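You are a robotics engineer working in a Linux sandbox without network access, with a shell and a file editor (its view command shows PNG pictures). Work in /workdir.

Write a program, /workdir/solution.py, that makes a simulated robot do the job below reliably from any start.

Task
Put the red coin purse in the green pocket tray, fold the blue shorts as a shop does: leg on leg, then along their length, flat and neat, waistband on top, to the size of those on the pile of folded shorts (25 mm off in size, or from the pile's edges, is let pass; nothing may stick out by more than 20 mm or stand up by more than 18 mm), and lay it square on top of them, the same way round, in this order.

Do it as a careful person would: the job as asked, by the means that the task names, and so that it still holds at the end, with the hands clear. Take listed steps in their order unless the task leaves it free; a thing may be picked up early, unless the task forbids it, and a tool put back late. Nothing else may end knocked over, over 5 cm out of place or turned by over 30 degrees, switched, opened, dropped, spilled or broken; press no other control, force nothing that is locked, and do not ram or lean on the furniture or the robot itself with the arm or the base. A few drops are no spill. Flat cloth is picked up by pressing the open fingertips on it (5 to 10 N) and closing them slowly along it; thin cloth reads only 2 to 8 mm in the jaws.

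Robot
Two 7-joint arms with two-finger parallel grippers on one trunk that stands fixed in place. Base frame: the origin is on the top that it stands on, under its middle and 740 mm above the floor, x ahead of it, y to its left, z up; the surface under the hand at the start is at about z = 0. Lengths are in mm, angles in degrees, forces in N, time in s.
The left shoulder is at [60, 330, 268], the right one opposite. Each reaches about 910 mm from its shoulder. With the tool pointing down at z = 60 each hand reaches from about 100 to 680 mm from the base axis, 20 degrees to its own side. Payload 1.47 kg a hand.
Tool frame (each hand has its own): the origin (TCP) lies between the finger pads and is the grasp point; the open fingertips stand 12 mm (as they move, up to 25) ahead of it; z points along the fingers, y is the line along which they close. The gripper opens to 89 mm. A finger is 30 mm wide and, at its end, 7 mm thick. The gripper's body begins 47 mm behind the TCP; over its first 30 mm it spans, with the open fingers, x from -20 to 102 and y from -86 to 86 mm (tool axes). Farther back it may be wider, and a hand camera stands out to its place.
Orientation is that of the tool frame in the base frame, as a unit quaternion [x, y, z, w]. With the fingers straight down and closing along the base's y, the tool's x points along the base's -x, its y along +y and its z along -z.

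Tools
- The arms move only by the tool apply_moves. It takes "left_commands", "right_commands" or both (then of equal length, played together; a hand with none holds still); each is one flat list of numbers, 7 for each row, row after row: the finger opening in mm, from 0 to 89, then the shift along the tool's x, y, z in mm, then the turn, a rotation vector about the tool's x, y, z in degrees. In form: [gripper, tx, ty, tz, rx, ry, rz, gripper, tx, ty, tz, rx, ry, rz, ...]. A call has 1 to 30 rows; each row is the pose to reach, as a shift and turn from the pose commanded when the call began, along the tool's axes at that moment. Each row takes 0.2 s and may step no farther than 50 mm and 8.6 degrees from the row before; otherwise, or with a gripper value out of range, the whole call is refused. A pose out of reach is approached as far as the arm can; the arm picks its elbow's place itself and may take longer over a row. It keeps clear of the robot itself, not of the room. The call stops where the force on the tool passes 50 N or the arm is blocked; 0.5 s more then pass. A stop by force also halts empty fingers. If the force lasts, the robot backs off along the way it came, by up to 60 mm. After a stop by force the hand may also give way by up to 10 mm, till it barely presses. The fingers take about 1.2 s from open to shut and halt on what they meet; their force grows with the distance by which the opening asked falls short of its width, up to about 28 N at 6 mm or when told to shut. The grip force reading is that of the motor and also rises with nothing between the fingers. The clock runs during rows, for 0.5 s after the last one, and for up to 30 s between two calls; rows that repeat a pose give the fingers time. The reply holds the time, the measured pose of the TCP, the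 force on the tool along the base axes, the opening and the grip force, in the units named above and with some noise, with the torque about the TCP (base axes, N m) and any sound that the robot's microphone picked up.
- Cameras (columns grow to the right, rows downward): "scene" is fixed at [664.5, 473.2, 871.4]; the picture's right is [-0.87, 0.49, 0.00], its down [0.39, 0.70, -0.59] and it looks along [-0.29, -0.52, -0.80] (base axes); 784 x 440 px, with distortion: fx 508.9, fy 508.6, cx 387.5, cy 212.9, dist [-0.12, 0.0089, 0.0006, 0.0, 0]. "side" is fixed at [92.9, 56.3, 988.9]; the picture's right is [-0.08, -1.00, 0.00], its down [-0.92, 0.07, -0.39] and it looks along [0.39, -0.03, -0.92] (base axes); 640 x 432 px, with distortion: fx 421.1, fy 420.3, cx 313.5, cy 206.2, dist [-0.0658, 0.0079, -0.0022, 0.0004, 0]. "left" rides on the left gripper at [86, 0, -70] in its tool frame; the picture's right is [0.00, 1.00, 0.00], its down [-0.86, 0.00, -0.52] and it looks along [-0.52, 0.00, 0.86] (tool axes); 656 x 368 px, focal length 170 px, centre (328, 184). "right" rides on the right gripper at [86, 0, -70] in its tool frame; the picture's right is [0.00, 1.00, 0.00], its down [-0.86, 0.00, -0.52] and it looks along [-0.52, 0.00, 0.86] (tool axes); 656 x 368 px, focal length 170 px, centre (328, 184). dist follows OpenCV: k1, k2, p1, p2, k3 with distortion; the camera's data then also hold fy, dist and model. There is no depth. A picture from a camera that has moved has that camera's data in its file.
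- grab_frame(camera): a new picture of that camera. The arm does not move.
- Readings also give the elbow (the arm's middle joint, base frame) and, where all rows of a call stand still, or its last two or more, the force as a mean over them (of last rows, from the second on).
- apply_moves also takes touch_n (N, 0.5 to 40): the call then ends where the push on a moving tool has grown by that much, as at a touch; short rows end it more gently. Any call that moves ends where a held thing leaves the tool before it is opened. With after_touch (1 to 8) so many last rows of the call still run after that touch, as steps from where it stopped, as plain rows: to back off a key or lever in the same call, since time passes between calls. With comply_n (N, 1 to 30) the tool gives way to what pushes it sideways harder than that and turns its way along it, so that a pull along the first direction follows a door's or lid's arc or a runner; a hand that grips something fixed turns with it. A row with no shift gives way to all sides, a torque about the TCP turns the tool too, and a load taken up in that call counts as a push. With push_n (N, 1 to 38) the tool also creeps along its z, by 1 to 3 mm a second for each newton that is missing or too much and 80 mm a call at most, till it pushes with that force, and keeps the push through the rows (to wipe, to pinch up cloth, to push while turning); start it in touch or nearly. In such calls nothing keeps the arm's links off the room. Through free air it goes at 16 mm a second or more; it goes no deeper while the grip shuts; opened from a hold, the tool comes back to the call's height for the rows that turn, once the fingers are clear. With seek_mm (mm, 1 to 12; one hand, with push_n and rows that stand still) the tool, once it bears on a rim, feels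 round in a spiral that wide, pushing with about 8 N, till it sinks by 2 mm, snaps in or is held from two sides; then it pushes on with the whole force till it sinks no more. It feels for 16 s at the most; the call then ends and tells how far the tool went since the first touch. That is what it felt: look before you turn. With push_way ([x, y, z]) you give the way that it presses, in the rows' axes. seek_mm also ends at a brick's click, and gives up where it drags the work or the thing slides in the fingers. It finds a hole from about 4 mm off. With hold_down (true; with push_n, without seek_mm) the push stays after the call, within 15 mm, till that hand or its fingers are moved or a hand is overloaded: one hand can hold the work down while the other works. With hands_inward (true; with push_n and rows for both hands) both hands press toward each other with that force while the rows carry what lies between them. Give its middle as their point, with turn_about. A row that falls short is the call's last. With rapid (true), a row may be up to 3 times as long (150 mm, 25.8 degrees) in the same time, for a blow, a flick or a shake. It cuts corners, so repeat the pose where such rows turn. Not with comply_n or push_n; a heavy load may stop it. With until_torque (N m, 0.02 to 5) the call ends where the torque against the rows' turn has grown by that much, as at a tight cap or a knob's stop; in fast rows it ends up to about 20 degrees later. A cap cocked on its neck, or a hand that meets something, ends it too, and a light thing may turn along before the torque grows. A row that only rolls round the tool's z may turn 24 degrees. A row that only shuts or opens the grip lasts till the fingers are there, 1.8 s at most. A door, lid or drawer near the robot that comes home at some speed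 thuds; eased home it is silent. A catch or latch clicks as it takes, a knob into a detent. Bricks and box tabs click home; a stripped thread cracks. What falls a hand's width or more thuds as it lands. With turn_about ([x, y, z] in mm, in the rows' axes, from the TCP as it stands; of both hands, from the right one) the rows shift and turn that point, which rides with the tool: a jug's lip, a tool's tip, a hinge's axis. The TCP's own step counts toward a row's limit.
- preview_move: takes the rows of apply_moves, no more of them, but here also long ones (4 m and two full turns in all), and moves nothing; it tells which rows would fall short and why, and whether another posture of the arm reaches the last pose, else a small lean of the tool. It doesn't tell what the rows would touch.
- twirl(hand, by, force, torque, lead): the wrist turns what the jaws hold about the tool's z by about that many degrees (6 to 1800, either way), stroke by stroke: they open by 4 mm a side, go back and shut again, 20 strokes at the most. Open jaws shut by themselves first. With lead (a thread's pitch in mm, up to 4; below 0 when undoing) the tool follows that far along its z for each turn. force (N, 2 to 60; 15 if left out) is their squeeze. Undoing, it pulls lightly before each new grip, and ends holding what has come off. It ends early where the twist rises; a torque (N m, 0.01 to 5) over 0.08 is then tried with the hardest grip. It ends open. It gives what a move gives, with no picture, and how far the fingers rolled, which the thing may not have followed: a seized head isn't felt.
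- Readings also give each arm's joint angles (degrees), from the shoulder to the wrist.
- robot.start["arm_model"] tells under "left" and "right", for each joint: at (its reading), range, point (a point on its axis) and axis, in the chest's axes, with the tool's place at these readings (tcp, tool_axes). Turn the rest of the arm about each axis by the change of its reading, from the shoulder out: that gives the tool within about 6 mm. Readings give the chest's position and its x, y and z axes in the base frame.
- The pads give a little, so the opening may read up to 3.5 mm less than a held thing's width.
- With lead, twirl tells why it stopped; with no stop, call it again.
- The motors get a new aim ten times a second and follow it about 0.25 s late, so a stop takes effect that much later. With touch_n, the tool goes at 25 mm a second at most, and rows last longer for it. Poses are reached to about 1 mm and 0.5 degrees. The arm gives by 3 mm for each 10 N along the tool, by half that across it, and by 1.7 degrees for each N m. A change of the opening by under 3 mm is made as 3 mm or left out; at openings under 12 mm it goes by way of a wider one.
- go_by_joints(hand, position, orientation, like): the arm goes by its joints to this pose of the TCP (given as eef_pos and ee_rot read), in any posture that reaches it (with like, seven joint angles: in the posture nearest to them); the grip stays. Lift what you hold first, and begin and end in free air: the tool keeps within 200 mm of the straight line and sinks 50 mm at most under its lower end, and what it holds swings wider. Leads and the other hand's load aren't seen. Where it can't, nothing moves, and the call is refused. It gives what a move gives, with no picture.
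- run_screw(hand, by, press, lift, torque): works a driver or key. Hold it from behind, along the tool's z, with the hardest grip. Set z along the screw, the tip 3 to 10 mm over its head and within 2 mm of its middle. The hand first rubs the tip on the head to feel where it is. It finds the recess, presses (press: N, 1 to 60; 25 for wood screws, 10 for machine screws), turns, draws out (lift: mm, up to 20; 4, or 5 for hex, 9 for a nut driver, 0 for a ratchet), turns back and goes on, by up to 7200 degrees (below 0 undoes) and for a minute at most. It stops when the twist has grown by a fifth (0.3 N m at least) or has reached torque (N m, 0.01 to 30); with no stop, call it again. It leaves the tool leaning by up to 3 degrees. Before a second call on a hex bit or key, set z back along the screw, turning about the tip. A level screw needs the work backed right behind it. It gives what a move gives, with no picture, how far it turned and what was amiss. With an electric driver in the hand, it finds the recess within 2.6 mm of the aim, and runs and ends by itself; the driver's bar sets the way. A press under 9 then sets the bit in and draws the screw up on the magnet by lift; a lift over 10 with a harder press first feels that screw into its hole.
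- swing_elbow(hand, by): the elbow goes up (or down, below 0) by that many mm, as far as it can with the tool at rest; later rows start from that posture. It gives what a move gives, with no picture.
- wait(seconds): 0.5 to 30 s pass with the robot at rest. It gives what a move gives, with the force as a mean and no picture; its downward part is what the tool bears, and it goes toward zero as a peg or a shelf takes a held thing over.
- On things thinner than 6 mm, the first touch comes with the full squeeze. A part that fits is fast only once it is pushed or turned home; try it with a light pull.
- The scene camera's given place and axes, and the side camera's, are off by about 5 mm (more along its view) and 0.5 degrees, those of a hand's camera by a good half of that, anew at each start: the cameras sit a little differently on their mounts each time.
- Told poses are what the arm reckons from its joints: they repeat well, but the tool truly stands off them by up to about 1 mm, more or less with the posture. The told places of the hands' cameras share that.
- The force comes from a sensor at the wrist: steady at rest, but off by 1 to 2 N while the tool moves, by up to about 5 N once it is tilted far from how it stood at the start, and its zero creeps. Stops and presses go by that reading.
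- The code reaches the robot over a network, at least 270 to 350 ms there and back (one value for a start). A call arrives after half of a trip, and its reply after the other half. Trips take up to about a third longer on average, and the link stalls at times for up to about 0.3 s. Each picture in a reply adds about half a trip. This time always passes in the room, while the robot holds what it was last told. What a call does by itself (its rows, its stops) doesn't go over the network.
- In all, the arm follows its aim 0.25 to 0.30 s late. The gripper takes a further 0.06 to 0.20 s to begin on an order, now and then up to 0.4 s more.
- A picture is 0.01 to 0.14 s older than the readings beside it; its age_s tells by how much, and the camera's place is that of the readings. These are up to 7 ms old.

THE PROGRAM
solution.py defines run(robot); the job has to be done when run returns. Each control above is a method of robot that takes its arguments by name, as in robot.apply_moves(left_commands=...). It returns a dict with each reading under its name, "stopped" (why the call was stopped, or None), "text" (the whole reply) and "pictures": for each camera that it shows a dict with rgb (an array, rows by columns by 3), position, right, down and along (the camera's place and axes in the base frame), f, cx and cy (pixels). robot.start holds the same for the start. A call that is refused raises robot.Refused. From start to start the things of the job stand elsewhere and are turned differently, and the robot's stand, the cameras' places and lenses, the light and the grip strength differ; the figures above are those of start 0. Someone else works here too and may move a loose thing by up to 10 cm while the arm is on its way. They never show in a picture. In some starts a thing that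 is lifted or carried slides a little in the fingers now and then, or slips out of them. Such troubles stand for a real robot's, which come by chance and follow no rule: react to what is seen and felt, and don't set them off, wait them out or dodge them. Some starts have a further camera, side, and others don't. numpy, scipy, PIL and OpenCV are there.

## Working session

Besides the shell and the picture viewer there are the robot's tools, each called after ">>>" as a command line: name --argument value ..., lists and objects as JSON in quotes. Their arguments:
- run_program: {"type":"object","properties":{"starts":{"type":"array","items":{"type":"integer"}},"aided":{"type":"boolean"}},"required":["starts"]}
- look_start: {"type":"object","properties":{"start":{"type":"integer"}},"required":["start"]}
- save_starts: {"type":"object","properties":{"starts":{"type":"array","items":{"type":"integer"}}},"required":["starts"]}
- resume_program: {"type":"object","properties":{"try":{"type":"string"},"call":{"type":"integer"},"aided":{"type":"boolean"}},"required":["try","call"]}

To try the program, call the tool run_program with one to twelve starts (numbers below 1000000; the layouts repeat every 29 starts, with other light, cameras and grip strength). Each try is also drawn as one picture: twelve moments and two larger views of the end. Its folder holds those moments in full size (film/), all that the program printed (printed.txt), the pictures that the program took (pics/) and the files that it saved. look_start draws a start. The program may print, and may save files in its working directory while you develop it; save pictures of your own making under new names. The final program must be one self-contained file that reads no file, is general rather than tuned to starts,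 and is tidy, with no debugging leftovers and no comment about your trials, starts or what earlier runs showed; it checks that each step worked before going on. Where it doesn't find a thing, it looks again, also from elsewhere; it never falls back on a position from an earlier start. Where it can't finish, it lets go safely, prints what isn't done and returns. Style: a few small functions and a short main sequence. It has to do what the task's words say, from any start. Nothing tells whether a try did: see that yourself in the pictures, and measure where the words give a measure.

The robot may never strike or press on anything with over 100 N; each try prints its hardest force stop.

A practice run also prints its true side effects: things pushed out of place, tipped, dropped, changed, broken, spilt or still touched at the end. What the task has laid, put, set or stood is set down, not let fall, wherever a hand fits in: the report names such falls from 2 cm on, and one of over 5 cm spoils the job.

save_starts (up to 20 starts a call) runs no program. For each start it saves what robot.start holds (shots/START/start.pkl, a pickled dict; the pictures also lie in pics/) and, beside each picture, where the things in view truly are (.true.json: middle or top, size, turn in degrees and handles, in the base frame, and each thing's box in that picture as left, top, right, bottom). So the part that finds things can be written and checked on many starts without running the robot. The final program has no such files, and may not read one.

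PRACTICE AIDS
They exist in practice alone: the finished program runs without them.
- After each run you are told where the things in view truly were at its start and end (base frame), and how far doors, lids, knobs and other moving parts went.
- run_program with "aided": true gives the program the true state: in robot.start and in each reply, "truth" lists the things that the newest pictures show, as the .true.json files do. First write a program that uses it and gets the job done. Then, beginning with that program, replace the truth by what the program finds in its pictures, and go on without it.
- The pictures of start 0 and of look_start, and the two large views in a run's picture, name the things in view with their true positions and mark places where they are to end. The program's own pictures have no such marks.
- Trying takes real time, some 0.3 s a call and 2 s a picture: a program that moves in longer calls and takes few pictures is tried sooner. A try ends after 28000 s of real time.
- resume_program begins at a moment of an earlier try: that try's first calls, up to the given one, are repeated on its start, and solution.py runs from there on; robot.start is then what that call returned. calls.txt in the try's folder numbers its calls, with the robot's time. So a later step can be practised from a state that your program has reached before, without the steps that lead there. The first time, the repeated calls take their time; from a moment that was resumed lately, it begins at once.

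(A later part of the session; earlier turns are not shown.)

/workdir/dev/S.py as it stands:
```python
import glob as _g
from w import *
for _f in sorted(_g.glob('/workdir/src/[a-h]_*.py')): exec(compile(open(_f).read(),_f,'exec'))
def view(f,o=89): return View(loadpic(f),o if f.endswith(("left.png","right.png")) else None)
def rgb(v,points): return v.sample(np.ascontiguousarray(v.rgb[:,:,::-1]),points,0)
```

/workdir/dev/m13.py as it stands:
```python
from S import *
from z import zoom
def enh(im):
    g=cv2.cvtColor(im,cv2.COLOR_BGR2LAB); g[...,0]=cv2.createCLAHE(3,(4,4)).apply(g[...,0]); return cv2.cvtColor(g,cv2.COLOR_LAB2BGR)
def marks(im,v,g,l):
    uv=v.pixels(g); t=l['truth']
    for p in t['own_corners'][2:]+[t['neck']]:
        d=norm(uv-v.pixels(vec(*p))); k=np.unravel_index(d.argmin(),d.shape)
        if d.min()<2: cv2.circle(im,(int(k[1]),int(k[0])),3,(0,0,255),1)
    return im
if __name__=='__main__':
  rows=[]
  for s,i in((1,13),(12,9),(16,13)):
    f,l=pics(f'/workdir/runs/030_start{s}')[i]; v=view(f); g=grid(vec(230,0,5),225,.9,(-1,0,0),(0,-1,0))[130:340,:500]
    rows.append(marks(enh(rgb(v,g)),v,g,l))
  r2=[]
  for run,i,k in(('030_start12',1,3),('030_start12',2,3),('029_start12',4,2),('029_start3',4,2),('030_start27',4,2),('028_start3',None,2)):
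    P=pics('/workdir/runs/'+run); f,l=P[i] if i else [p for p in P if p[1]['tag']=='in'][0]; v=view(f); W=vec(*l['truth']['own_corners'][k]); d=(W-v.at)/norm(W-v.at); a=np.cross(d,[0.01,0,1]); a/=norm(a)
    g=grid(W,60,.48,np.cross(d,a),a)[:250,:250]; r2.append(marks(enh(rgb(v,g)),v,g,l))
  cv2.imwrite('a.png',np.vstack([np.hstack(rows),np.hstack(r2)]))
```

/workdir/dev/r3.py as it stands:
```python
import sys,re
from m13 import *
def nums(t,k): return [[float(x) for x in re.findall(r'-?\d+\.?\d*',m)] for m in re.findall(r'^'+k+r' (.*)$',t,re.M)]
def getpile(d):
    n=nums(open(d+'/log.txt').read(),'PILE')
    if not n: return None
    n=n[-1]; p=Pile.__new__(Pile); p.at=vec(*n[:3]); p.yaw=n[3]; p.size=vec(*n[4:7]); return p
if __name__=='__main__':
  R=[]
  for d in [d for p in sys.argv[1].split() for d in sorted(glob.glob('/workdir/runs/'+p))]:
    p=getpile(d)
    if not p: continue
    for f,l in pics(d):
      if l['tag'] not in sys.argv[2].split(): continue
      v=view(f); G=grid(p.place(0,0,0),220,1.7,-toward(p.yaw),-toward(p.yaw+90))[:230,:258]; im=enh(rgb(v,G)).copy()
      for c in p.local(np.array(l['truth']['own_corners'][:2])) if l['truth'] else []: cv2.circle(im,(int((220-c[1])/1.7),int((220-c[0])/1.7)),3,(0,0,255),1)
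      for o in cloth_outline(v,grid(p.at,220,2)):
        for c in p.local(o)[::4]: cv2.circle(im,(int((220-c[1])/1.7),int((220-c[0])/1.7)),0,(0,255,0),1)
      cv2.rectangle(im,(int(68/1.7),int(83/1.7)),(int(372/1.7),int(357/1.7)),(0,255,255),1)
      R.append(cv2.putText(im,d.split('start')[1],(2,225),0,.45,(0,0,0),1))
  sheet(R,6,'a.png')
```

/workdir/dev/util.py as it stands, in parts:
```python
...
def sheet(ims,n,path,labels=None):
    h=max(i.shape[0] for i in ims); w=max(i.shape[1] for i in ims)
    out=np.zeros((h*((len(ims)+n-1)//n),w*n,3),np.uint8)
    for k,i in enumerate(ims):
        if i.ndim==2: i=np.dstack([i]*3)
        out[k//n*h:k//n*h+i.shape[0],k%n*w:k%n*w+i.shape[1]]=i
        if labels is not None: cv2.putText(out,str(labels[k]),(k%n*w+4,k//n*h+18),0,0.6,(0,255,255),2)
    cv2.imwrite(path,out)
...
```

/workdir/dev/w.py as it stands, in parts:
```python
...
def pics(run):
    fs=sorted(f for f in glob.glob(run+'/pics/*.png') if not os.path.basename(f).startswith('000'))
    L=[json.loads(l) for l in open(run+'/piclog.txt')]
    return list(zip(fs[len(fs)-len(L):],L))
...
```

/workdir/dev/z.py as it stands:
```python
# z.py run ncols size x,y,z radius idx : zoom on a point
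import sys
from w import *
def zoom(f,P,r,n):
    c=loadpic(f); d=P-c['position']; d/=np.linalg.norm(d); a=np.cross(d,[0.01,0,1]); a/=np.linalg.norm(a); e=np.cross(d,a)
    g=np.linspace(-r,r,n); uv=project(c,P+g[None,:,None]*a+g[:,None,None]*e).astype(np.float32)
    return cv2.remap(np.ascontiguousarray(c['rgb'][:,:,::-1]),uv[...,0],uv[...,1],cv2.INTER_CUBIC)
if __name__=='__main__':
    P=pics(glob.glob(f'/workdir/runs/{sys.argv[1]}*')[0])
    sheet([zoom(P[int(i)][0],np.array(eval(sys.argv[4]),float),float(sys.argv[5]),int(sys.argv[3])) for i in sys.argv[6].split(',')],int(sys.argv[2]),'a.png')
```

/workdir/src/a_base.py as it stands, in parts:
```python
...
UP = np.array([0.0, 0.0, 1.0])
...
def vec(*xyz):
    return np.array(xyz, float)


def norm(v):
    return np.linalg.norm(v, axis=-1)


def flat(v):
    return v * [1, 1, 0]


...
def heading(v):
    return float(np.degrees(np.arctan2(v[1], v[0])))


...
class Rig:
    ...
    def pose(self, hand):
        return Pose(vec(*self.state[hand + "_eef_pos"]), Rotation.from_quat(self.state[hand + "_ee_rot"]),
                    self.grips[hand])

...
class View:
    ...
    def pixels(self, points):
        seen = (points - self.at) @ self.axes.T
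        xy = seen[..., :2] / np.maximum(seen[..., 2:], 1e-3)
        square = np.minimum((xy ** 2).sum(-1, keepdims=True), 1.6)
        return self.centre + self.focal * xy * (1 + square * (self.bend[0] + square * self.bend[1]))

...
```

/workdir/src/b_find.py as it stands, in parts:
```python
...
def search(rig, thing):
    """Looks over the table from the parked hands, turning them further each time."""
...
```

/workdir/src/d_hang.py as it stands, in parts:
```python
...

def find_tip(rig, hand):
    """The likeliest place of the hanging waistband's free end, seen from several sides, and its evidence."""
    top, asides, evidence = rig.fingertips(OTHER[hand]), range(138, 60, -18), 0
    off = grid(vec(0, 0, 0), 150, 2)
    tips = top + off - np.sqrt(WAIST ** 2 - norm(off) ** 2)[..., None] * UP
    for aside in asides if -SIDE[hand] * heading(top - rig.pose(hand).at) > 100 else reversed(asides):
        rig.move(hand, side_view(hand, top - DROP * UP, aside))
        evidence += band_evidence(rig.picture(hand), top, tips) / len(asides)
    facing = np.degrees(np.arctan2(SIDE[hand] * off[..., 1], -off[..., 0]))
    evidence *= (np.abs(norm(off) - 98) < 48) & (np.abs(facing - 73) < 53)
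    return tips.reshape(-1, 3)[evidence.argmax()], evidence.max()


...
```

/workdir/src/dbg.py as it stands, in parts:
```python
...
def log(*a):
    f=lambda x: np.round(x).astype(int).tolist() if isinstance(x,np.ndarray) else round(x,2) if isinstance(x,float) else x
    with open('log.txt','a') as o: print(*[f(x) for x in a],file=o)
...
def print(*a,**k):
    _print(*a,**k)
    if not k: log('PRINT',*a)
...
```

```bash
cd /workdir/dev; cat > est.py <<'E'
from r3 import *
for d in [d for p in sys.argv[1].split() for d in sorted(glob.glob('/workdir/runs/'+p))]:
    t=open(d+'/log.txt').read(); m=re.search(r'^PICK (\w+) (\S+)',t,re.M)
    if not m: continue
    h=m[1]; P=[l for f,l in pics(d) if l['tag']=='find_tip'][4::5]; out=[]
    for l,e in zip(P,nums(t,'EST')):
        top=vec(*l[h+'_eef_pos'])+Rotation.from_quat(l[h+'_ee_rot']).apply(24*UP); c=np.array(l['truth']['own_corners']); o=top-c[2]
        out.append('t%d: y%d r%d L%d ev%d err%d'%(e[0],heading(o),norm(flat(o)),norm(o),e[2],norm(np.array(e[3:6]))))
    print(d[14:].replace('_start',':'),h[0],m[2],' | '.join(out))
E
python3 est.py '136_* 132_start133 132_start142 124_start104 124_start113 124_start89 132_start125'; python3 - <<'E'
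from m13 import *
ims=[]
for s,idx in((117,(0,2,4,5,7,9)),(132,(0,1,2,3,4,7))):
    P=[(f,l) for f,l in pics(f'/workdir/runs/136_start{s}') if l['tag']=='find_tip']
    for i in idx:
        if i>=len(P): continue
        f,l=P[i]; v=view(f); im=enh(np.ascontiguousarray(v.rgb[:,:,::-1])); u=v.pixels(vec(*l['truth']['own_corners'][2])).astype(int); cv2.circle(im,tuple(u),4,(0,0,255),1); ims.append(im[:260,198:458])
sheet(ims,6,'a.png')
E
```

```text
136:117 r -1.0 t0: y159 r100 L373 ev74 err106 | t55: y-152 r92 L367 ev85 err110 | t62: y-146 r95 L366 ev88 err113 | t-50: y130 r98 L379 ev78 err186 | t0: y168 r94 L374 ev76 err92 | t55: y-145 r90 L367 ev82 err107 | t20: y-169 r92 L372 ev78 err116
136:118 r -1.0 t0: y-103 r85 L373 ev154 err14 | t49: y-73 r79 L370 ev199 err15
136:120 r 1.0 t0: y-53 r126 L378 ev173 err22
136:122 r 1.0 t0: y-79 r116 L375 ev170 err29
136:126 r 1.0 t0: y-54 r125 L376 ev181 err23
136:128 r 1.0 t0: y-75 r115 L378 ev182 err24
136:129 r 1.0 t0: y-51 r128 L376 ev169 err24
136:132 l 1.0 t0: y28 r108 L377 ev112 err88 | t55: y73 r114 L368 ev105 err8 | t62: y77 r118 L367 ev106 err13 | t-50: y-2 r102 L384 ev110 err99 | t0: y24 r108 L377 ev111 err102
136:133 r -1.0 t0: y-141 r84 L373 ev101 err121 | t55: y-109 r84 L367 ev119 err8 | t62: y-89 r77 L366 ev149 err15
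136:137 r 1.0 t0: y-64 r117 L377 ev176 err15
136:141 r 1.0 t0: y-45 r129 L374 ev161 err20
136:143 r -1.0 t0: y-172 r88 L376 ev88 err82 | t55: y-130 r83 L368 ev149 err8 | t62: y-126 r84 L367 ev162 err15 | t62: y-125 r83 L368 ev164 err11 | t62: y-126 r84 L368 ev164 err10
132:133 r -1.0 t0: y-145 r88 L374 ev95 err126 | t55: y-113 r85 L367 ev135 err26 | t62: y-93 r77 L366 ev147 err15
132:142 r -1.0 t0: y-162 r95 L378 ev95 err123 | t55: y-130 r90 L373 ev133 err14 | t62: y-125 r89 L372 ev139 err9 | t62: y-124 r90 L372 ev136 err10
124:104 r -1.0 t0: y-82 r94 L372 ev175 err18
124:113 r -1.0 t0: y-137 r97 L378 ev120 err21 | t55: y-104 r90 L375 ev162 err9 | t62: y-100 r89 L374 ev174 err12
124:89 r -1.0 t0: y-148 r81 L375 ev98 err107 | t55: y-109 r78 L370 ev160 err12 | t62: y-102 r77 L369 ev173 err11
132:125 r 1.0 t0: y-101 r83 L379 ev173 err9 | t41: y-70 r76 L377 ev209 err12
```

View /workdir/dev/a.png

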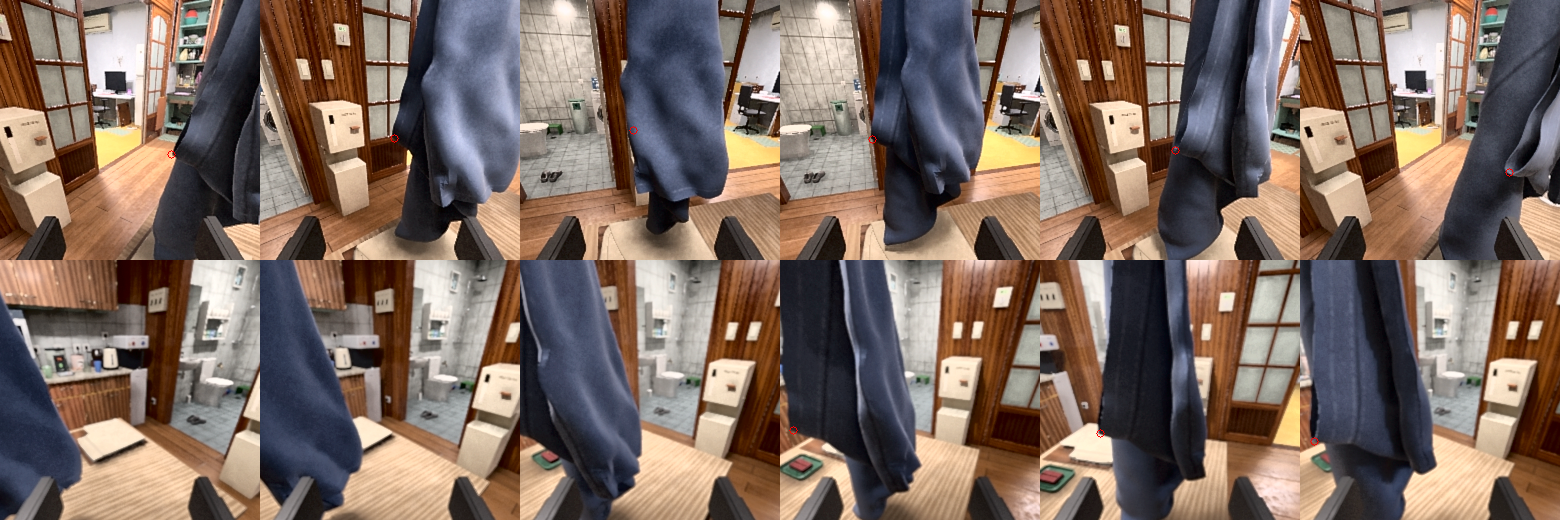

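```bash
cd /workdir/src; wc -l *.py; cat mk fin; cat a_base.py
```

```text
  348 a_base.py
  159 b_find.py
  110 c_corner.py
   93 d_hang.py
   57 dbg.py
   81 e_band.py
    7 ed.py
  130 f_fold.py
   75 g_main.py
   25 x1.py
    5 x10.py
    7 x11.py
   10 x12.py
   14 x13.py
   14 x14.py
   15 x15.py
    7 x16.py
   13 x17.py
   18 x18.py
   12 x19.py
   10 x2.py
    7 x20.py
   13 x21.py
   11 x22.py
   16 x3.py
   22 x4.py
   17 x5.py
   21 x6.py
    2 x7.py
   15 x8.py
   10 x9.py
   46 xh.py
 1390 total
#!/bin/bash
# mk [experiment] : builds solution.py with the development logger
cd /workdir/src; cat [a-h]_*.py xh.py $1 dbg.py > ../solution.py; python3 -m py_compile ../solution.py && rm -rf ../__pycache__ ../dev/a.png
#!/bin/bash
cd /workdir/src; cat [a-h]_*.py | grep -v '#dev$' > ../solution.py; python3 -m py_compile ../solution.py && rm -rf ../__pycache__; python3 -m pyflakes ../solution.py 2>/dev/null; wc -l ../solution.py
"""Puts the purse in the tray, folds the shorts as a shop does and lays them on the pile.

Lengths are in mm, angles in degrees and places in the base frame.
"""
from collections import namedtuple
from contextlib import suppress
from itertools import product

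import cv2
import numpy as np
from scipy import ndimage
from scipy.spatial.transform import Rotation

HANDS = ("left", "right")
OTHER = {"left": "right", "right": "left"}
SIDE = {"left": 1, "right": -1}
UP = np.array([0.0, 0.0, 1.0])
OPEN, SHUT = 89, 0
TIP = 24                                  # shut fingertips, ahead of the TCP
CAMERA = np.array([86.0, 0.0, -70.0])     # hand camera in the tool frame
CAMERA_LEAN = 31                          # angle between its view and the fingers

Pose = namedtuple("Pose", "at rot grip", defaults=(None, None, None))   # None: as before
Blob = namedtuple("Blob", "at size yaw outline whole")                  # yaw of the long side


class Trouble(Exception):
    """A step did not work."""


# ---------------------------------------------------------------- geometry

def vec(*xyz):
    return np.array(xyz, float)


def norm(v):
    return np.linalg.norm(v, axis=-1)


def flat(v):
    return v * [1, 1, 0]


def toward(yaw):
    return vec(np.cos(np.radians(yaw)), np.sin(np.radians(yaw)), 0)


def heading(v):
    return float(np.degrees(np.arctan2(v[1], v[0])))


def wrap(angle, period=360):
    return (angle + period / 2) % period - period / 2


def spin(axis, angle):
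    return Rotation.from_rotvec(np.asarray(axis, float) * angle, degrees=True)


def tool(yaw, tilt=0, roll=0):
    """Fingers leaning from straight down toward yaw; unrolled, the camera is ahead of them."""
    return spin(UP, yaw) * spin([0, 1, 0], -tilt) * spin([1, 0, 0], 180) * spin(UP, roll)


# ---------------------------------------------------------------- motion

class Arm:
    """Kinematics of one arm, for choosing poses and postures that it can reach."""

    def __init__(self, start, hand):
        model = {key: np.array(value) for key, value in start["arm_model"][hand].items()}
        self.zero, self.axes, self.tool_axes = model["at"], model["axis"], model["tool_axes"].T
        self.low, self.high = model["range"].T
        self.points = model["point"] + start["chest position"]
        self.tcp = model["tcp"] + start["chest position"]
        self.shoulder, self.side = self.points[0], SIDE[hand]

    def forward(self, angles):
        rot, shift = np.tile(np.eye(3), (len(angles), 1, 1)), np.zeros((len(angles), 3))
        joints, axes = [], []
        for point, axis, turn in zip(self.points, self.axes, (angles - self.zero).T):
            joints.append(rot @ point + shift)
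            axes.append(rot @ axis)
            rot = rot @ Rotation.from_rotvec(np.outer(turn, axis), degrees=True).as_matrix()
            shift = joints[-1] - rot @ point
        return rot @ self.tcp + shift, rot @ self.tool_axes, np.stack(joints, 1), np.stack(axes, 1)

    def solve(self, angles, at, rot):
        """Joint angles near the given ones for each pose, and how badly each one fits."""
        ease = vec(1, 1, 0.5, 1, 1, 1, 2)
        for _ in range(35):
            tcp, now, joints, axes = self.forward(angles)
            twist = Rotation.from_matrix(rot @ now.transpose(0, 2, 1)).as_rotvec()
            error = np.hstack([(at - tcp) / 300, twist])
            jac = np.dstack([np.cross(axes, tcp[:, None] - joints) / 300, axes]) * ease[:, None]
            pull = np.linalg.solve(jac.transpose(0, 2, 1) @ jac + 3e-3 * np.eye(6), error[..., None])
            step = ease * (jac @ pull)[..., 0]
            step /= np.maximum(1, 2.5 * np.abs(step).max(1, keepdims=True))
            angles = np.clip(angles + np.degrees(step), self.low, self.high)
        return angles, 5000 * np.maximum(norm(error) - 0.005, 0) + self.strain(angles, at, rot, joints)

    def strain(self, angles, at, rot, joints):
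        """A cost that grows near joint limits, the table, the arms' feet and the trunk."""
        elbow, wrist = joints[:, 3], joints[:, 5]
        parts = np.stack([elbow, (elbow + wrist) / 2, wrist, joints[:, 6],
                          at + rot @ vec(0, 0, -130), at + rot @ vec(50, 0, -90)], 1)
        cost = 2 * np.maximum(80 - parts[..., 2], 0).max(1)
        for foot, top, room in ((self.shoulder, 280, 150), (self.shoulder * [1, -1, 1], 600, 180),
                                (vec(0, 0, 0), 1000, 140)):
            gap = np.hypot(norm(flat(parts - foot)), np.maximum(parts[..., 2] - top, 0))
            cost += np.maximum(room - gap, 0).max(1)
        slack = np.minimum(angles - self.low, self.high - angles)
        cost += np.maximum(vec(15, 35, 15, 8, 25, 15, 20) - slack, 0).sum(1)
        cost += np.clip(25 - angles[:, 5], 0, 40)     # a straight or back-bent wrist
        return cost + 0.05 * np.abs(angles[:, 2] + 15 * self.side) + 0.02 * np.abs(angles[:, 4])

    def rate(self, ways):
        """For lists of poses, all equally long: the cost of each and its best first posture."""
        seeds = []
        for way in ways:
            bearing = self.axes[0, 2] * heading(way[0].at - way[0].rot.apply([0, 0, 250]) - self.shoulder)
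            seeds += [[bearing - 0.6 * upper, -30, upper, 120, fore, 60, 0]
                      for upper in (-45, 0, 45) for fore in (-90, 0, 90)]
        angles, worst, first = np.array(seeds), 0, None
        for poses in zip(*ways):
            angles, cost = self.solve(angles, np.repeat([p.at for p in poses], 9, 0),
                                      np.repeat([p.rot.as_matrix() for p in poses], 9, 0))
            worst, first = np.maximum(worst, cost), angles if first is None else first
        best = worst.reshape(-1, 9).argmin(1) + 9 * np.arange(len(ways))
        return worst[best], first[best]


def between(a, b, share):
    turn = Rotation.from_rotvec((a.rot.inv() * b.rot).as_rotvec() * share)
    return Pose(a.at + share * (b.at - a.at), a.rot * turn, a.grip + share * (b.grip - a.grip))


def smoothed(path, rows):
    """The path as a running mean, which keeps hanging cloth from swinging."""
    padded = path[:1] * (rows - 1) + path + path[-1:] * (rows - 1)
    spans = [padded[i:i + rows] for i in range(len(path) + rows - 1)]
    return [Pose(np.mean([p.at for p in span], 0), Rotation.concatenate([p.rot for p in span]).mean(),
                 span[-1].grip) for span in spans]


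class Rig:
    """The robot, moved by poses in the base frame."""

    def __init__(self, robot):
        self.robot, self.state = robot, robot.start
        self.arms = {hand: Arm(robot.start, hand) for hand in HANDS}
        self.grips = dict.fromkeys(HANDS, OPEN)

    def pose(self, hand):
        return Pose(vec(*self.state[hand + "_eef_pos"]), Rotation.from_quat(self.state[hand + "_ee_rot"]),
                    self.grips[hand])

    def fingertips(self, hand):
        return self.pose(hand).at + self.pose(hand).rot.apply(TIP * UP)

    def opening(self, hand):
        return self.state[hand + "_opening"]

    def distance(self, hand, place):
        return norm(flat(place - self.arms[hand].shoulder))

    def bearing(self, hand, place):
        return heading(place - self.arms[hand].shoulder)

    def picture(self, camera):
        picture = self.robot.grab_frame(camera=camera)["pictures"][camera]
        return View(picture, self.opening(camera) if camera in HANDS else None)

    def wait(self, seconds):
        self.state = self.robot.wait(seconds=seconds)

    def raise_elbows(self):
        for hand in HANDS:
            try:
                self.state = self.robot.swing_elbow(hand=hand, by=200)
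            except self.robot.Refused:
                continue

    def rows(self, hand, poses):
        here = self.pose(hand)
        rows = [[np.clip(here.grip if p.grip is None else p.grip, SHUT, OPEN), *here.rot.inv().apply(p.at - here.at),
                 *(here.rot.inv() * p.rot).as_rotvec(degrees=True)] for p in poses]
        return {hand + "_commands": np.round(rows, 3).ravel().tolist()}

    def reaches(self, hand, poses):
        return f"{hand} hand would fall short" not in self.robot.preview_move(**self.rows(hand, poses))["text"]

    def paths(self, stages, step):
        """Rows for each hand, such that the hands reach each stage together."""
        paths = {hand: [self.pose(hand)] for hand in stages[0]}
        for stage in stages:
            legs = [(path, path[-1], Pose(*(old if new is None else new for old, new in zip(path[-1], stage[hand]))))
                    for hand, path in paths.items()]
            rows = 1 + int(max(max(norm(b.at - a.at) / step, np.degrees((a.rot.inv() * b.rot).magnitude()) / 8)
                               for _, a, b in legs))
            for path, a, b in legs:
                path += [between(a, b, (row + 1) / rows) for row in range(rows)]
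        return paths

    def move_both(self, stages, step=45, calm=1, **feel):
        """Goes through stages, each with a pose for each hand; tells whether a touch ended the move."""
        paths = {hand: smoothed(path, calm)[1:] for hand, path in self.paths(stages, step).items()}
        while any(paths.values()):
            commands, aims = {}, {}
            for hand, path in paths.items():
                part, paths[hand] = path[:30], path[30:]
                commands.update(self.rows(hand, part))
                aims[hand], self.grips[hand] = part[-1].at, part[-1].grip
            self.state = self.robot.apply_moves(**commands, **feel)
            stop = self.state["stopped"]
            if stop and "touch_n" in feel and "force" in stop:
                return True
            if stop or ("push_n" not in feel and max(norm(self.pose(h).at - aims[h]) for h in aims) > 20):
                raise Trouble(stop or "a hand could not reach its place")
        return False

    def move(self, hand, *poses, **how):
        return self.move_both([{hand: pose} for pose in poses], **how)

    def travel(self, hand, ways, costs=0, detour=True):
        """Goes by the joints to the start of the easiest of these ways, and returns that way."""
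        strain, postures = self.arms[hand].rate(ways)
        for i in [i for i in np.argsort(strain + costs) if strain[i] < 70][:9]:
            first, *rest = ways[i]
            try:
                self.state = self.robot.go_by_joints(hand=hand, position=first.at.tolist(),
                                                     orientation=first.rot.as_quat().tolist(),
                                                     like=postures[i].tolist())
            except self.robot.Refused:
                continue
            if norm(self.pose(hand).at - first.at) < 10 and (not rest or self.reaches(hand, rest)):
                return ways[i]
        if not detour:
            raise Trouble(f"the {hand} arm found no way")
        self.park(hand)
        return self.travel(hand, ways, costs, False)

    def around(self, hand, bearing, distance, height):
        return flat(self.arms[hand].shoulder) + distance * toward(bearing) + height * UP

    def park(self, hand, yaw=10):
        at = self.around(hand, yaw * SIDE[hand], 330, 430)
        if norm(self.pose(hand).at - at) > 20:
            self.travel(hand, [[Pose(at, tool(yaw * SIDE[hand], tilt))] for tilt in (35, 20)], [0, 20], False)

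    def look(self, hand, place, height):
        """A picture from the hand's camera, taken as squarely above the place as it can be."""
        ways, costs, bearing = [], [], self.bearing(hand, place)
        for turn in (0, -45, 45, -90, 90):
            for back in (-80, 0, 80, 180):
                rot = tool(bearing + turn, CAMERA_LEAN - 8 + np.degrees(np.arctan2(back, height)))
                ways.append([Pose(place - back * toward(bearing + turn) + height * UP - rot.apply(CAMERA), rot)])
                costs.append(abs(turn) / 15 + abs(back) / 8)
        self.travel(hand, ways, costs)
        return self.picture(hand)


# ---------------------------------------------------------------- seeing

class View:
    """A picture with its camera's data. Colours are logarithms of red and blue over green."""

    def __init__(self, picture, opening=None):
        self.rgb, self.at = picture["rgb"], vec(*picture["position"])
        self.axes = np.array([picture[name] for name in ("right", "down", "along")], float)
        self.focal = vec(picture["f"], picture.get("fy", picture["f"]))
        self.centre = vec(picture["cx"], picture["cy"])
        self.bend = (0, 0) if picture.get("dist") is None else picture["dist"][:2]
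        red, self.light, blue = cv2.split(np.log(cv2.GaussianBlur(self.rgb.astype(np.float32), (0, 0), 0.8) + 6))
        self.red, self.blue = red - self.light, blue - self.light
        self.sight = np.ones_like(red)
        if opening is not None:
            self.hide_gripper(opening / 2)

    def hide_gripper(self, gap):
        tip, rot = TIP - 11 * (2 * gap / OPEN) ** 2, spin([0, 1, 0], CAMERA_LEAN)
        finger = [(x, y, z) for x in (-17, 17) for y, z in ((gap - 1, tip), (gap + 9, tip), (gap + 18, -22),
                                                            (gap + 26, -45), (gap - 3, -45))]
        for side in (-1, 1):
            up, right, along = rot.apply(np.multiply(finger, [1, side, 1]) - CAMERA).T
            shadow = self.centre + self.focal * np.column_stack([right, -up]) / along[:, None]
            cv2.fillConvexPoly(self.sight, cv2.convexHull(shadow.astype(np.int32)), 0)
        self.sight[int(0.88 * len(self.sight)):] = 0

    def pixels(self, points):
        seen = (points - self.at) @ self.axes.T
        xy = seen[..., :2] / np.maximum(seen[..., 2:], 1e-3)
        square = np.minimum((xy ** 2).sum(-1, keepdims=True), 1.6)
        return self.centre + self.focal * xy * (1 + square * (self.bend[0] + square * self.bend[1]))

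    def sample(self, layer, points, outside=-1):
        where = np.clip(self.pixels(points), -9, 9999).astype(np.float32)
        return cv2.remap(layer, where, None, cv2.INTER_LINEAR, borderValue=outside)

    def match(self, colour):
        """Above zero where the picture shows this colour: one of three by name, or a beige by its warmth."""
        if colour == "red":
            return np.minimum(self.red + self.blue - 0.28, self.red - 0.35)
        if colour == "green":
            return np.minimum(-0.25 - self.red - self.blue, -self.red)
        if colour == "blue":
            return np.minimum(self.blue - 0.06, 0.1 - self.red)
        return np.minimum(0.13 - np.abs(self.red - self.blue - colour), self.light - 4.3)

    def like(self, place):
        """Above zero where the picture shows the colour that it has at this place."""
        red, blue = (layer - np.median(self.sample(layer, grid(place, 80, 4))) for layer in (self.red, self.blue))
        return 0.05 - cv2.GaussianBlur(np.hypot(red, 0.7 * blue), (0, 0), 0.8)

    def shows(self, match, points):
        return (self.sample(match, points) > 0) & (self.sample(self.sight, points) > 0.5)

    def covers(self, points, margin=4):
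        inner = ndimage.minimum_filter(self.sight, 2 * margin + 1, mode="constant")
        return self.sample(inner, np.reshape(points, (1, -1, 3))).min() > 0.5


def grid(middle, reach, cell, first=(1, 0, 0), second=(0, 1, 0)):
    """Points of a square patch of a plane, rows along the first axis."""
    steps = np.arange(-reach, reach + cell / 2, cell)
    return middle + steps[:, None, None] * vec(*first) + steps[None, :, None] * vec(*second)


def outlines(mask, points, bridge=3):
    """Outlines of the patches in a mask over a grid, as points in space, largest first."""
    mask = cv2.morphologyEx(mask.astype(np.uint8), cv2.MORPH_CLOSE,
                            cv2.getStructuringElement(cv2.MORPH_ELLIPSE, (bridge, bridge)))
    found = cv2.findContours(mask, cv2.RETR_EXTERNAL, cv2.CHAIN_APPROX_NONE)[0]
    return [points[c[:, 0, 1], c[:, 0, 0]] for c in sorted(found, key=cv2.contourArea, reverse=True) if len(c) > 12]


def blobs(view, match, points):
    """Patches of one colour on a level grid, each with its smallest rectangle."""
    cell, found = norm(points[0, 1] - points[0, 0]), []
    for outline in outlines(view.shows(match, points), points, 2 * int(6 / cell) + 1):
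        (x, y), size, yaw = cv2.minAreaRect(outline[:, :2].astype(np.float32))
        if min(size) > 20:
            found.append(Blob(vec(x, y, outline[0, 2]), vec(max(size), min(size)), yaw + 90 * (size[0] < size[1]),
                              outline, view.covers(outline)))
    return found
```

```bash
cd /workdir/src; cat f_fold.py g_main.py
```

```text
# ---------------------------------------------------------------- onto the pile

SPARE = 110                # how much of the hands' reach the stiffness of the cloth makes up for
HOLD = 150                 # between the hands, along the doubled waistband
DEPTH = 12                 # from its edge to the left hand's grip


def hold_band(rig, depth, middle, end, pitch, lean=62):
    """Both hands with the doubled waistband between two places, its legs pitched ahead from straight down."""
    yaw = heading(end - middle) - 90
    frame = spin(UP, yaw) * spin([1, 0, 0], np.degrees(np.arcsin((end - middle)[2] / norm(end - middle))))
    splay = np.clip(rig.bearing("left", end) + 12 - yaw, 5, 45)     # keeps the left wrist from locking straight
    left = frame * spin([0, 1, 0], -pitch) * tool(90, splay, 180)
    right = frame * tool(80, lean, 180 - min(90, pitch * 72 / lean))
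    return {"right": Pose(middle + right.apply([INSET, 0, 0]), right), "left": Pose(end + left.apply(depth * UP), left)}


def upright(pile, bend, skew, pitch, lift=0):
    """The waistband when the legs lie in place up to a line across the pile and the rest hangs above that line."""
    hinge, arc = vec(bend, 0, 0), np.radians(pitch)
    curve = vec(42 * np.sin(arc) + 25 * (1 - np.cos(arc)), 0, 42 * (1 - np.cos(arc)) + 25 * (arc - np.sin(arc)))
    unfolded = vec(1.5 * pile.size[0] + 42, 15 - pile.size[1] / 2, 0) + [[0, 0, 0], [0, HOLD, 0]]
    return *(spin(toward(90 - skew), -90).apply(unfolded - hinge) + hinge - curve + lift * UP), pitch


def fold_stages(pile, hand, lack):
    """Poses that lay the legs away from the robot and bring the waistband back, for a hand that lacks some reach."""
    def level(x, z, *angles):
        return vec(x, 15 - pile.size[1] / 2, z), vec(x + 2, 15 + HOLD - pile.size[1] / 2, z), *angles

    far, short, stages = pile.size[0] / 2, vec(max(lack - SPARE, 0), 0, 0), []
    lays = [upright(pile, *how) for how in ((far - 200, 15, 105, 55), (far - 200, 15, 105), (35, 13, 97), (far - 5, 0, 90))]
    for middle, end, *angles in lays + [level(15, 175, 80), level(-30, 135, 74), level(-70, 95, 66, 52),
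                                        level(4 - far, 46, 52, 42), level(2 - far, 34, 52, 42)]:
        tight, free = (end, middle) if hand == "left" else (middle, end)
        tight[0] = min(tight[0], far - 82 - min(lack, SPARE))
        free[0] = min(free[0], tight[0] + 50)
        centre, half = (middle + end) / 2 - short, (end - middle) / norm(end - middle) * HOLD / 2
        stages.append((pile.place(*centre - half), pile.place(*centre + half), *angles))
    return stages


def draw_out(rig, hand):
    """Opens the fingers a little and swings them out from under the cloth."""
    here = rig.pose(hand)
    yaw = heading(here.rot.apply(UP))
    rig.move(hand, *[Pose(here.at - out * toward(yaw) + up * UP, spin(toward(yaw + 90), out / 3) * here.rot, 22)
                     for out, up in ((0, 0), (0, 0), (60, 4), (65, 100))], step=25)


def release(rig, pile, short):
    """Lets go with the right hand, which then pins the cloth so that the left one does not drag it."""
    draw_out(rig, "right")
    rot = rig.pose("right").rot
    rig.move("right", *[pinch_pose(pile.place(-45 - short, -15, z), rot, 14) for z in (100, 45)])
    rig.move("right", Pose(rig.pose("right").at - 45 * UP), step=5, touch_n=4)
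    draw_out(rig, "left")
    rig.move_both([{hand: Pose(rig.pose(hand).at + 110 * UP - 40 * flat(rig.pose(hand).rot.apply(UP)))
                    for hand in HANDS}, dict.fromkeys(HANDS, Pose(grip=OPEN))])


def rock(rig):
    """Rocks the hanging shorts, which lets the side seams fall in together."""
    middle = vec(450, -40, 605)
    for droop, pitch in ((35, 60), (15, 105)) * 2:
        end = middle + spin(toward(-10), -droop).apply(HOLD * toward(80))
        rig.move_both([hold_band(rig, DEPTH, middle, end, pitch)] * 2, calm=3)


def plan_fold(rig, pile):
    """The stages of the fold as far out as both arms reach, and by how much it then falls short of the pile."""
    hand, lacks = max(HANDS, key=lambda h: rig.distance(h, pile.at)), np.arange(0, 350, 10)
    turns = [[hold_band(rig, DEPTH, *fold_stages(pile, hand, lack - 10)[3])[hand]] for lack in lacks]
    lack = lacks[(rig.arms[hand].rate(turns)[0] < 70).argmax()]
    return fold_stages(pile, hand, lack), max(lack - SPARE, 0)


def hang_true(rig, pile, stage, short):
    """Hangs the shorts over the pile. Legs that hang askew show how deep the left hand truly grips."""
    depth = DEPTH
    for _ in range(3):
        rig.move_both([hold_band(rig, depth, *stage)], calm=8)
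        rig.raise_elbows()
        rig.wait(2)
        view, spots = rig.picture("right"), grid(pile.place(-30 - short, -70, 100), 100, 2)
        legs = outlines(view.shows(view.match("blue") + 0.06, spots), spots)
        if not (legs and holds(rig, "left", 3) and holds(rig, "right", 3)):
            raise Trouble("the shorts slipped out of a hand")
        askew = pile.local(legs[0])[:, 1].min() + pile.size[1] / 4
        log('ASK',depth,askew); result(rig,pile,'HANG') #dev
        if abs(askew) < 9:
            break
        depth = np.clip(depth + 0.45 * askew, -12, 25)
    return depth


def lay_on_pile(rig, pile):
    """Folds the shorts along their length as it lays them down."""
    pic(rig,'zip','left'); p=rig.pose('left'); log('WTOOL',rig.robot.n,p.rot.inv().apply(cloth()[2:]-p.at),rig.opening('left')) #dev
    stages, short = plan_fold(rig, pile)
    log('PILE',pile.at,pile.yaw,pile.size,short) #dev
    rock(rig)
    depth = hang_true(rig, pile, stages[0], short)
    stages = [hold_band(rig, depth, *stage) for stage in stages]
    rig.move_both(stages[:4], step=25, calm=3)
    rig.raise_elbows()
    pic(rig,'r3','right'); result(rig,pile,'TURN') #dev
    rig.move_both(stages[4:], step=25)
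    release(rig, pile, short)


def flatten(rig, hand, pile):
    """Pats the fold flat, row by row, as deep as a first touch shows the cloth to give."""
    def over(spot, height, rot):
        return pinch_pose(pile.place(*spot, height), rot, 22)

    across = np.linspace(100, -125, 6)
    spots = [(pile.size[0] / 2 - back, y) for back, way in ((20, 1), (50, -1), (80, 1)) for y in across[::way]]
    turns = list(product((0, 45, -45, 90, -90), (20, 35, 50)))
    ways = [[over(spots[i], height, tool(pile.yaw + turn, tilt)) for i, height in ((8, 130), (0, 10), (5, 10), (12, 10))]
            for turn, tilt in turns]
    rot = rig.travel(hand, ways, [abs(turn) / 9 + tilt / 3 for turn, tilt in turns])[0].rot
    rig.move(hand, over(spots[2], 90, rot), over(spots[2], 50, rot), step=20)
    rig.move(hand, over(spots[2], -5, rot), step=5, touch_n=12)
    low = rig.pose(hand).at[2] - over(spots[2], 0, rot).at[2]
    log('LOW',low) #dev
    rig.move(hand, *[over(spot, low + up, rot) for spot in spots[2:3] + spots for up in (50, 8, 0, 0, 0, 50)][5:], step=35)
    rig.move(hand, over(spots[-1], 130, rot)._replace(grip=OPEN))


# ---------------------------------------------------------------- the job

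def survey(rig):
    """The rough places of the purse, the tray, the shorts and the pile."""
    views = [View(picture, rig.opening(camera) if camera in HANDS else None)
             for camera, picture in rig.robot.start["pictures"].items()]
    places = {thing: locate(views, thing) for thing in (PURSE, TRAY, HEAP, PILE)}
    return {thing: search(rig, thing) if place is None else place for thing, place in places.items()}


def nearer_hand(rig, place):
    """The hand nearer to a place, with the other one out of its way."""
    hand = min(HANDS, key=lambda h: rig.distance(h, place))
    rig.park(OTHER[hand])
    return hand


def fold_leg_on_leg(rig, heap_at, tray):
    """Ends with the shorts hanging leg on leg, held at both ends of the doubled waistband."""
    holder, sense = lift_shorts(rig, heap_at)
    log('PICK',holder,sense) #dev
    taker, yaw = OTHER[holder], np.clip(heading(tray.at), -18, 0)
    rig.travel(taker, [[side_view(taker, hang_pose(holder, sense).at - DROP * UP, aside) for aside in (102, 120)]])
    hang(rig, holder, sense)
    take_free_corner(rig, taker, sense)
    lay_band(rig, yaw, {taker: 0, holder: 90 + 90 * sense})
    smooth_out(rig, yaw, tray)
    take_middle(rig, yaw)
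    join_ends(rig)


def check_fold(rig, hand, pile):
    """Measures the folded shorts against the pile's edges."""
    rig.robot.tag='top' #dev
    view = rig.look(hand, pile.at, 330)
    result(rig,pile) #dev
    for outline in cloth_outline(view, grid(pile.at + 15 * UP, 350, 1)):
        off = pile.local(outline)[:, :2]
        log('SEEN',off.min(0),off.max(0)) #dev
        if np.abs(np.array([-off.min(0), off.max(0)]) - pile.size[:2] / 2).max() < 25:
            return
    raise Trouble("the shorts' edges are off those of the pile")


def let_go(rig):
    """Lowers whatever the hands hold onto the bare table, opens them and parks them."""
    holding = [hand for hand in HANDS if holds(rig, hand)]
    with suppress(Trouble, rig.robot.Refused):
        if holding and max(rig.pose(hand).at[2] for hand in holding) > 130:
            middle = np.mean([rig.pose(hand).at for hand in holding], 0)
            rig.move_both([{hand: Pose(flat(rig.pose(hand).at - middle) + vec(400, 0, 130)) for hand in holding}],
                          step=20, touch_n=10)
    with suppress(Trouble, rig.robot.Refused):
        rig.move_both([dict.fromkeys(HANDS, Pose(grip=OPEN)), {hand: Pose(rig.pose(hand).at + 80 * UP) for hand in HANDS}])
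    for hand in HANDS:
        with suppress(Trouble, rig.robot.Refused):
            rig.park(hand)


def run(robot):
    rig = Rig(robot)
    left_to_do = ["put the purse in the tray", "fold the shorts and lay them on the pile"]
    try:
        places = survey(rig)
        tray = stow_purse(rig, places[PURSE], places[TRAY])
        left_to_do.pop(0)
        pile = Pile(inspect(rig, nearer_hand(rig, places[PILE]), PILE, places[PILE], 380)[0])
        fold_leg_on_leg(rig, places[HEAP], tray)
        lay_on_pile(rig, pile)
        hand = nearer_hand(rig, pile.at)
        flatten(rig, hand, pile)
        check_fold(rig, hand, pile)
    except (Trouble, robot.Refused) as trouble:
        print(f"Not done: {'; '.join(left_to_do)} ({trouble}).")
    let_go(rig)
```

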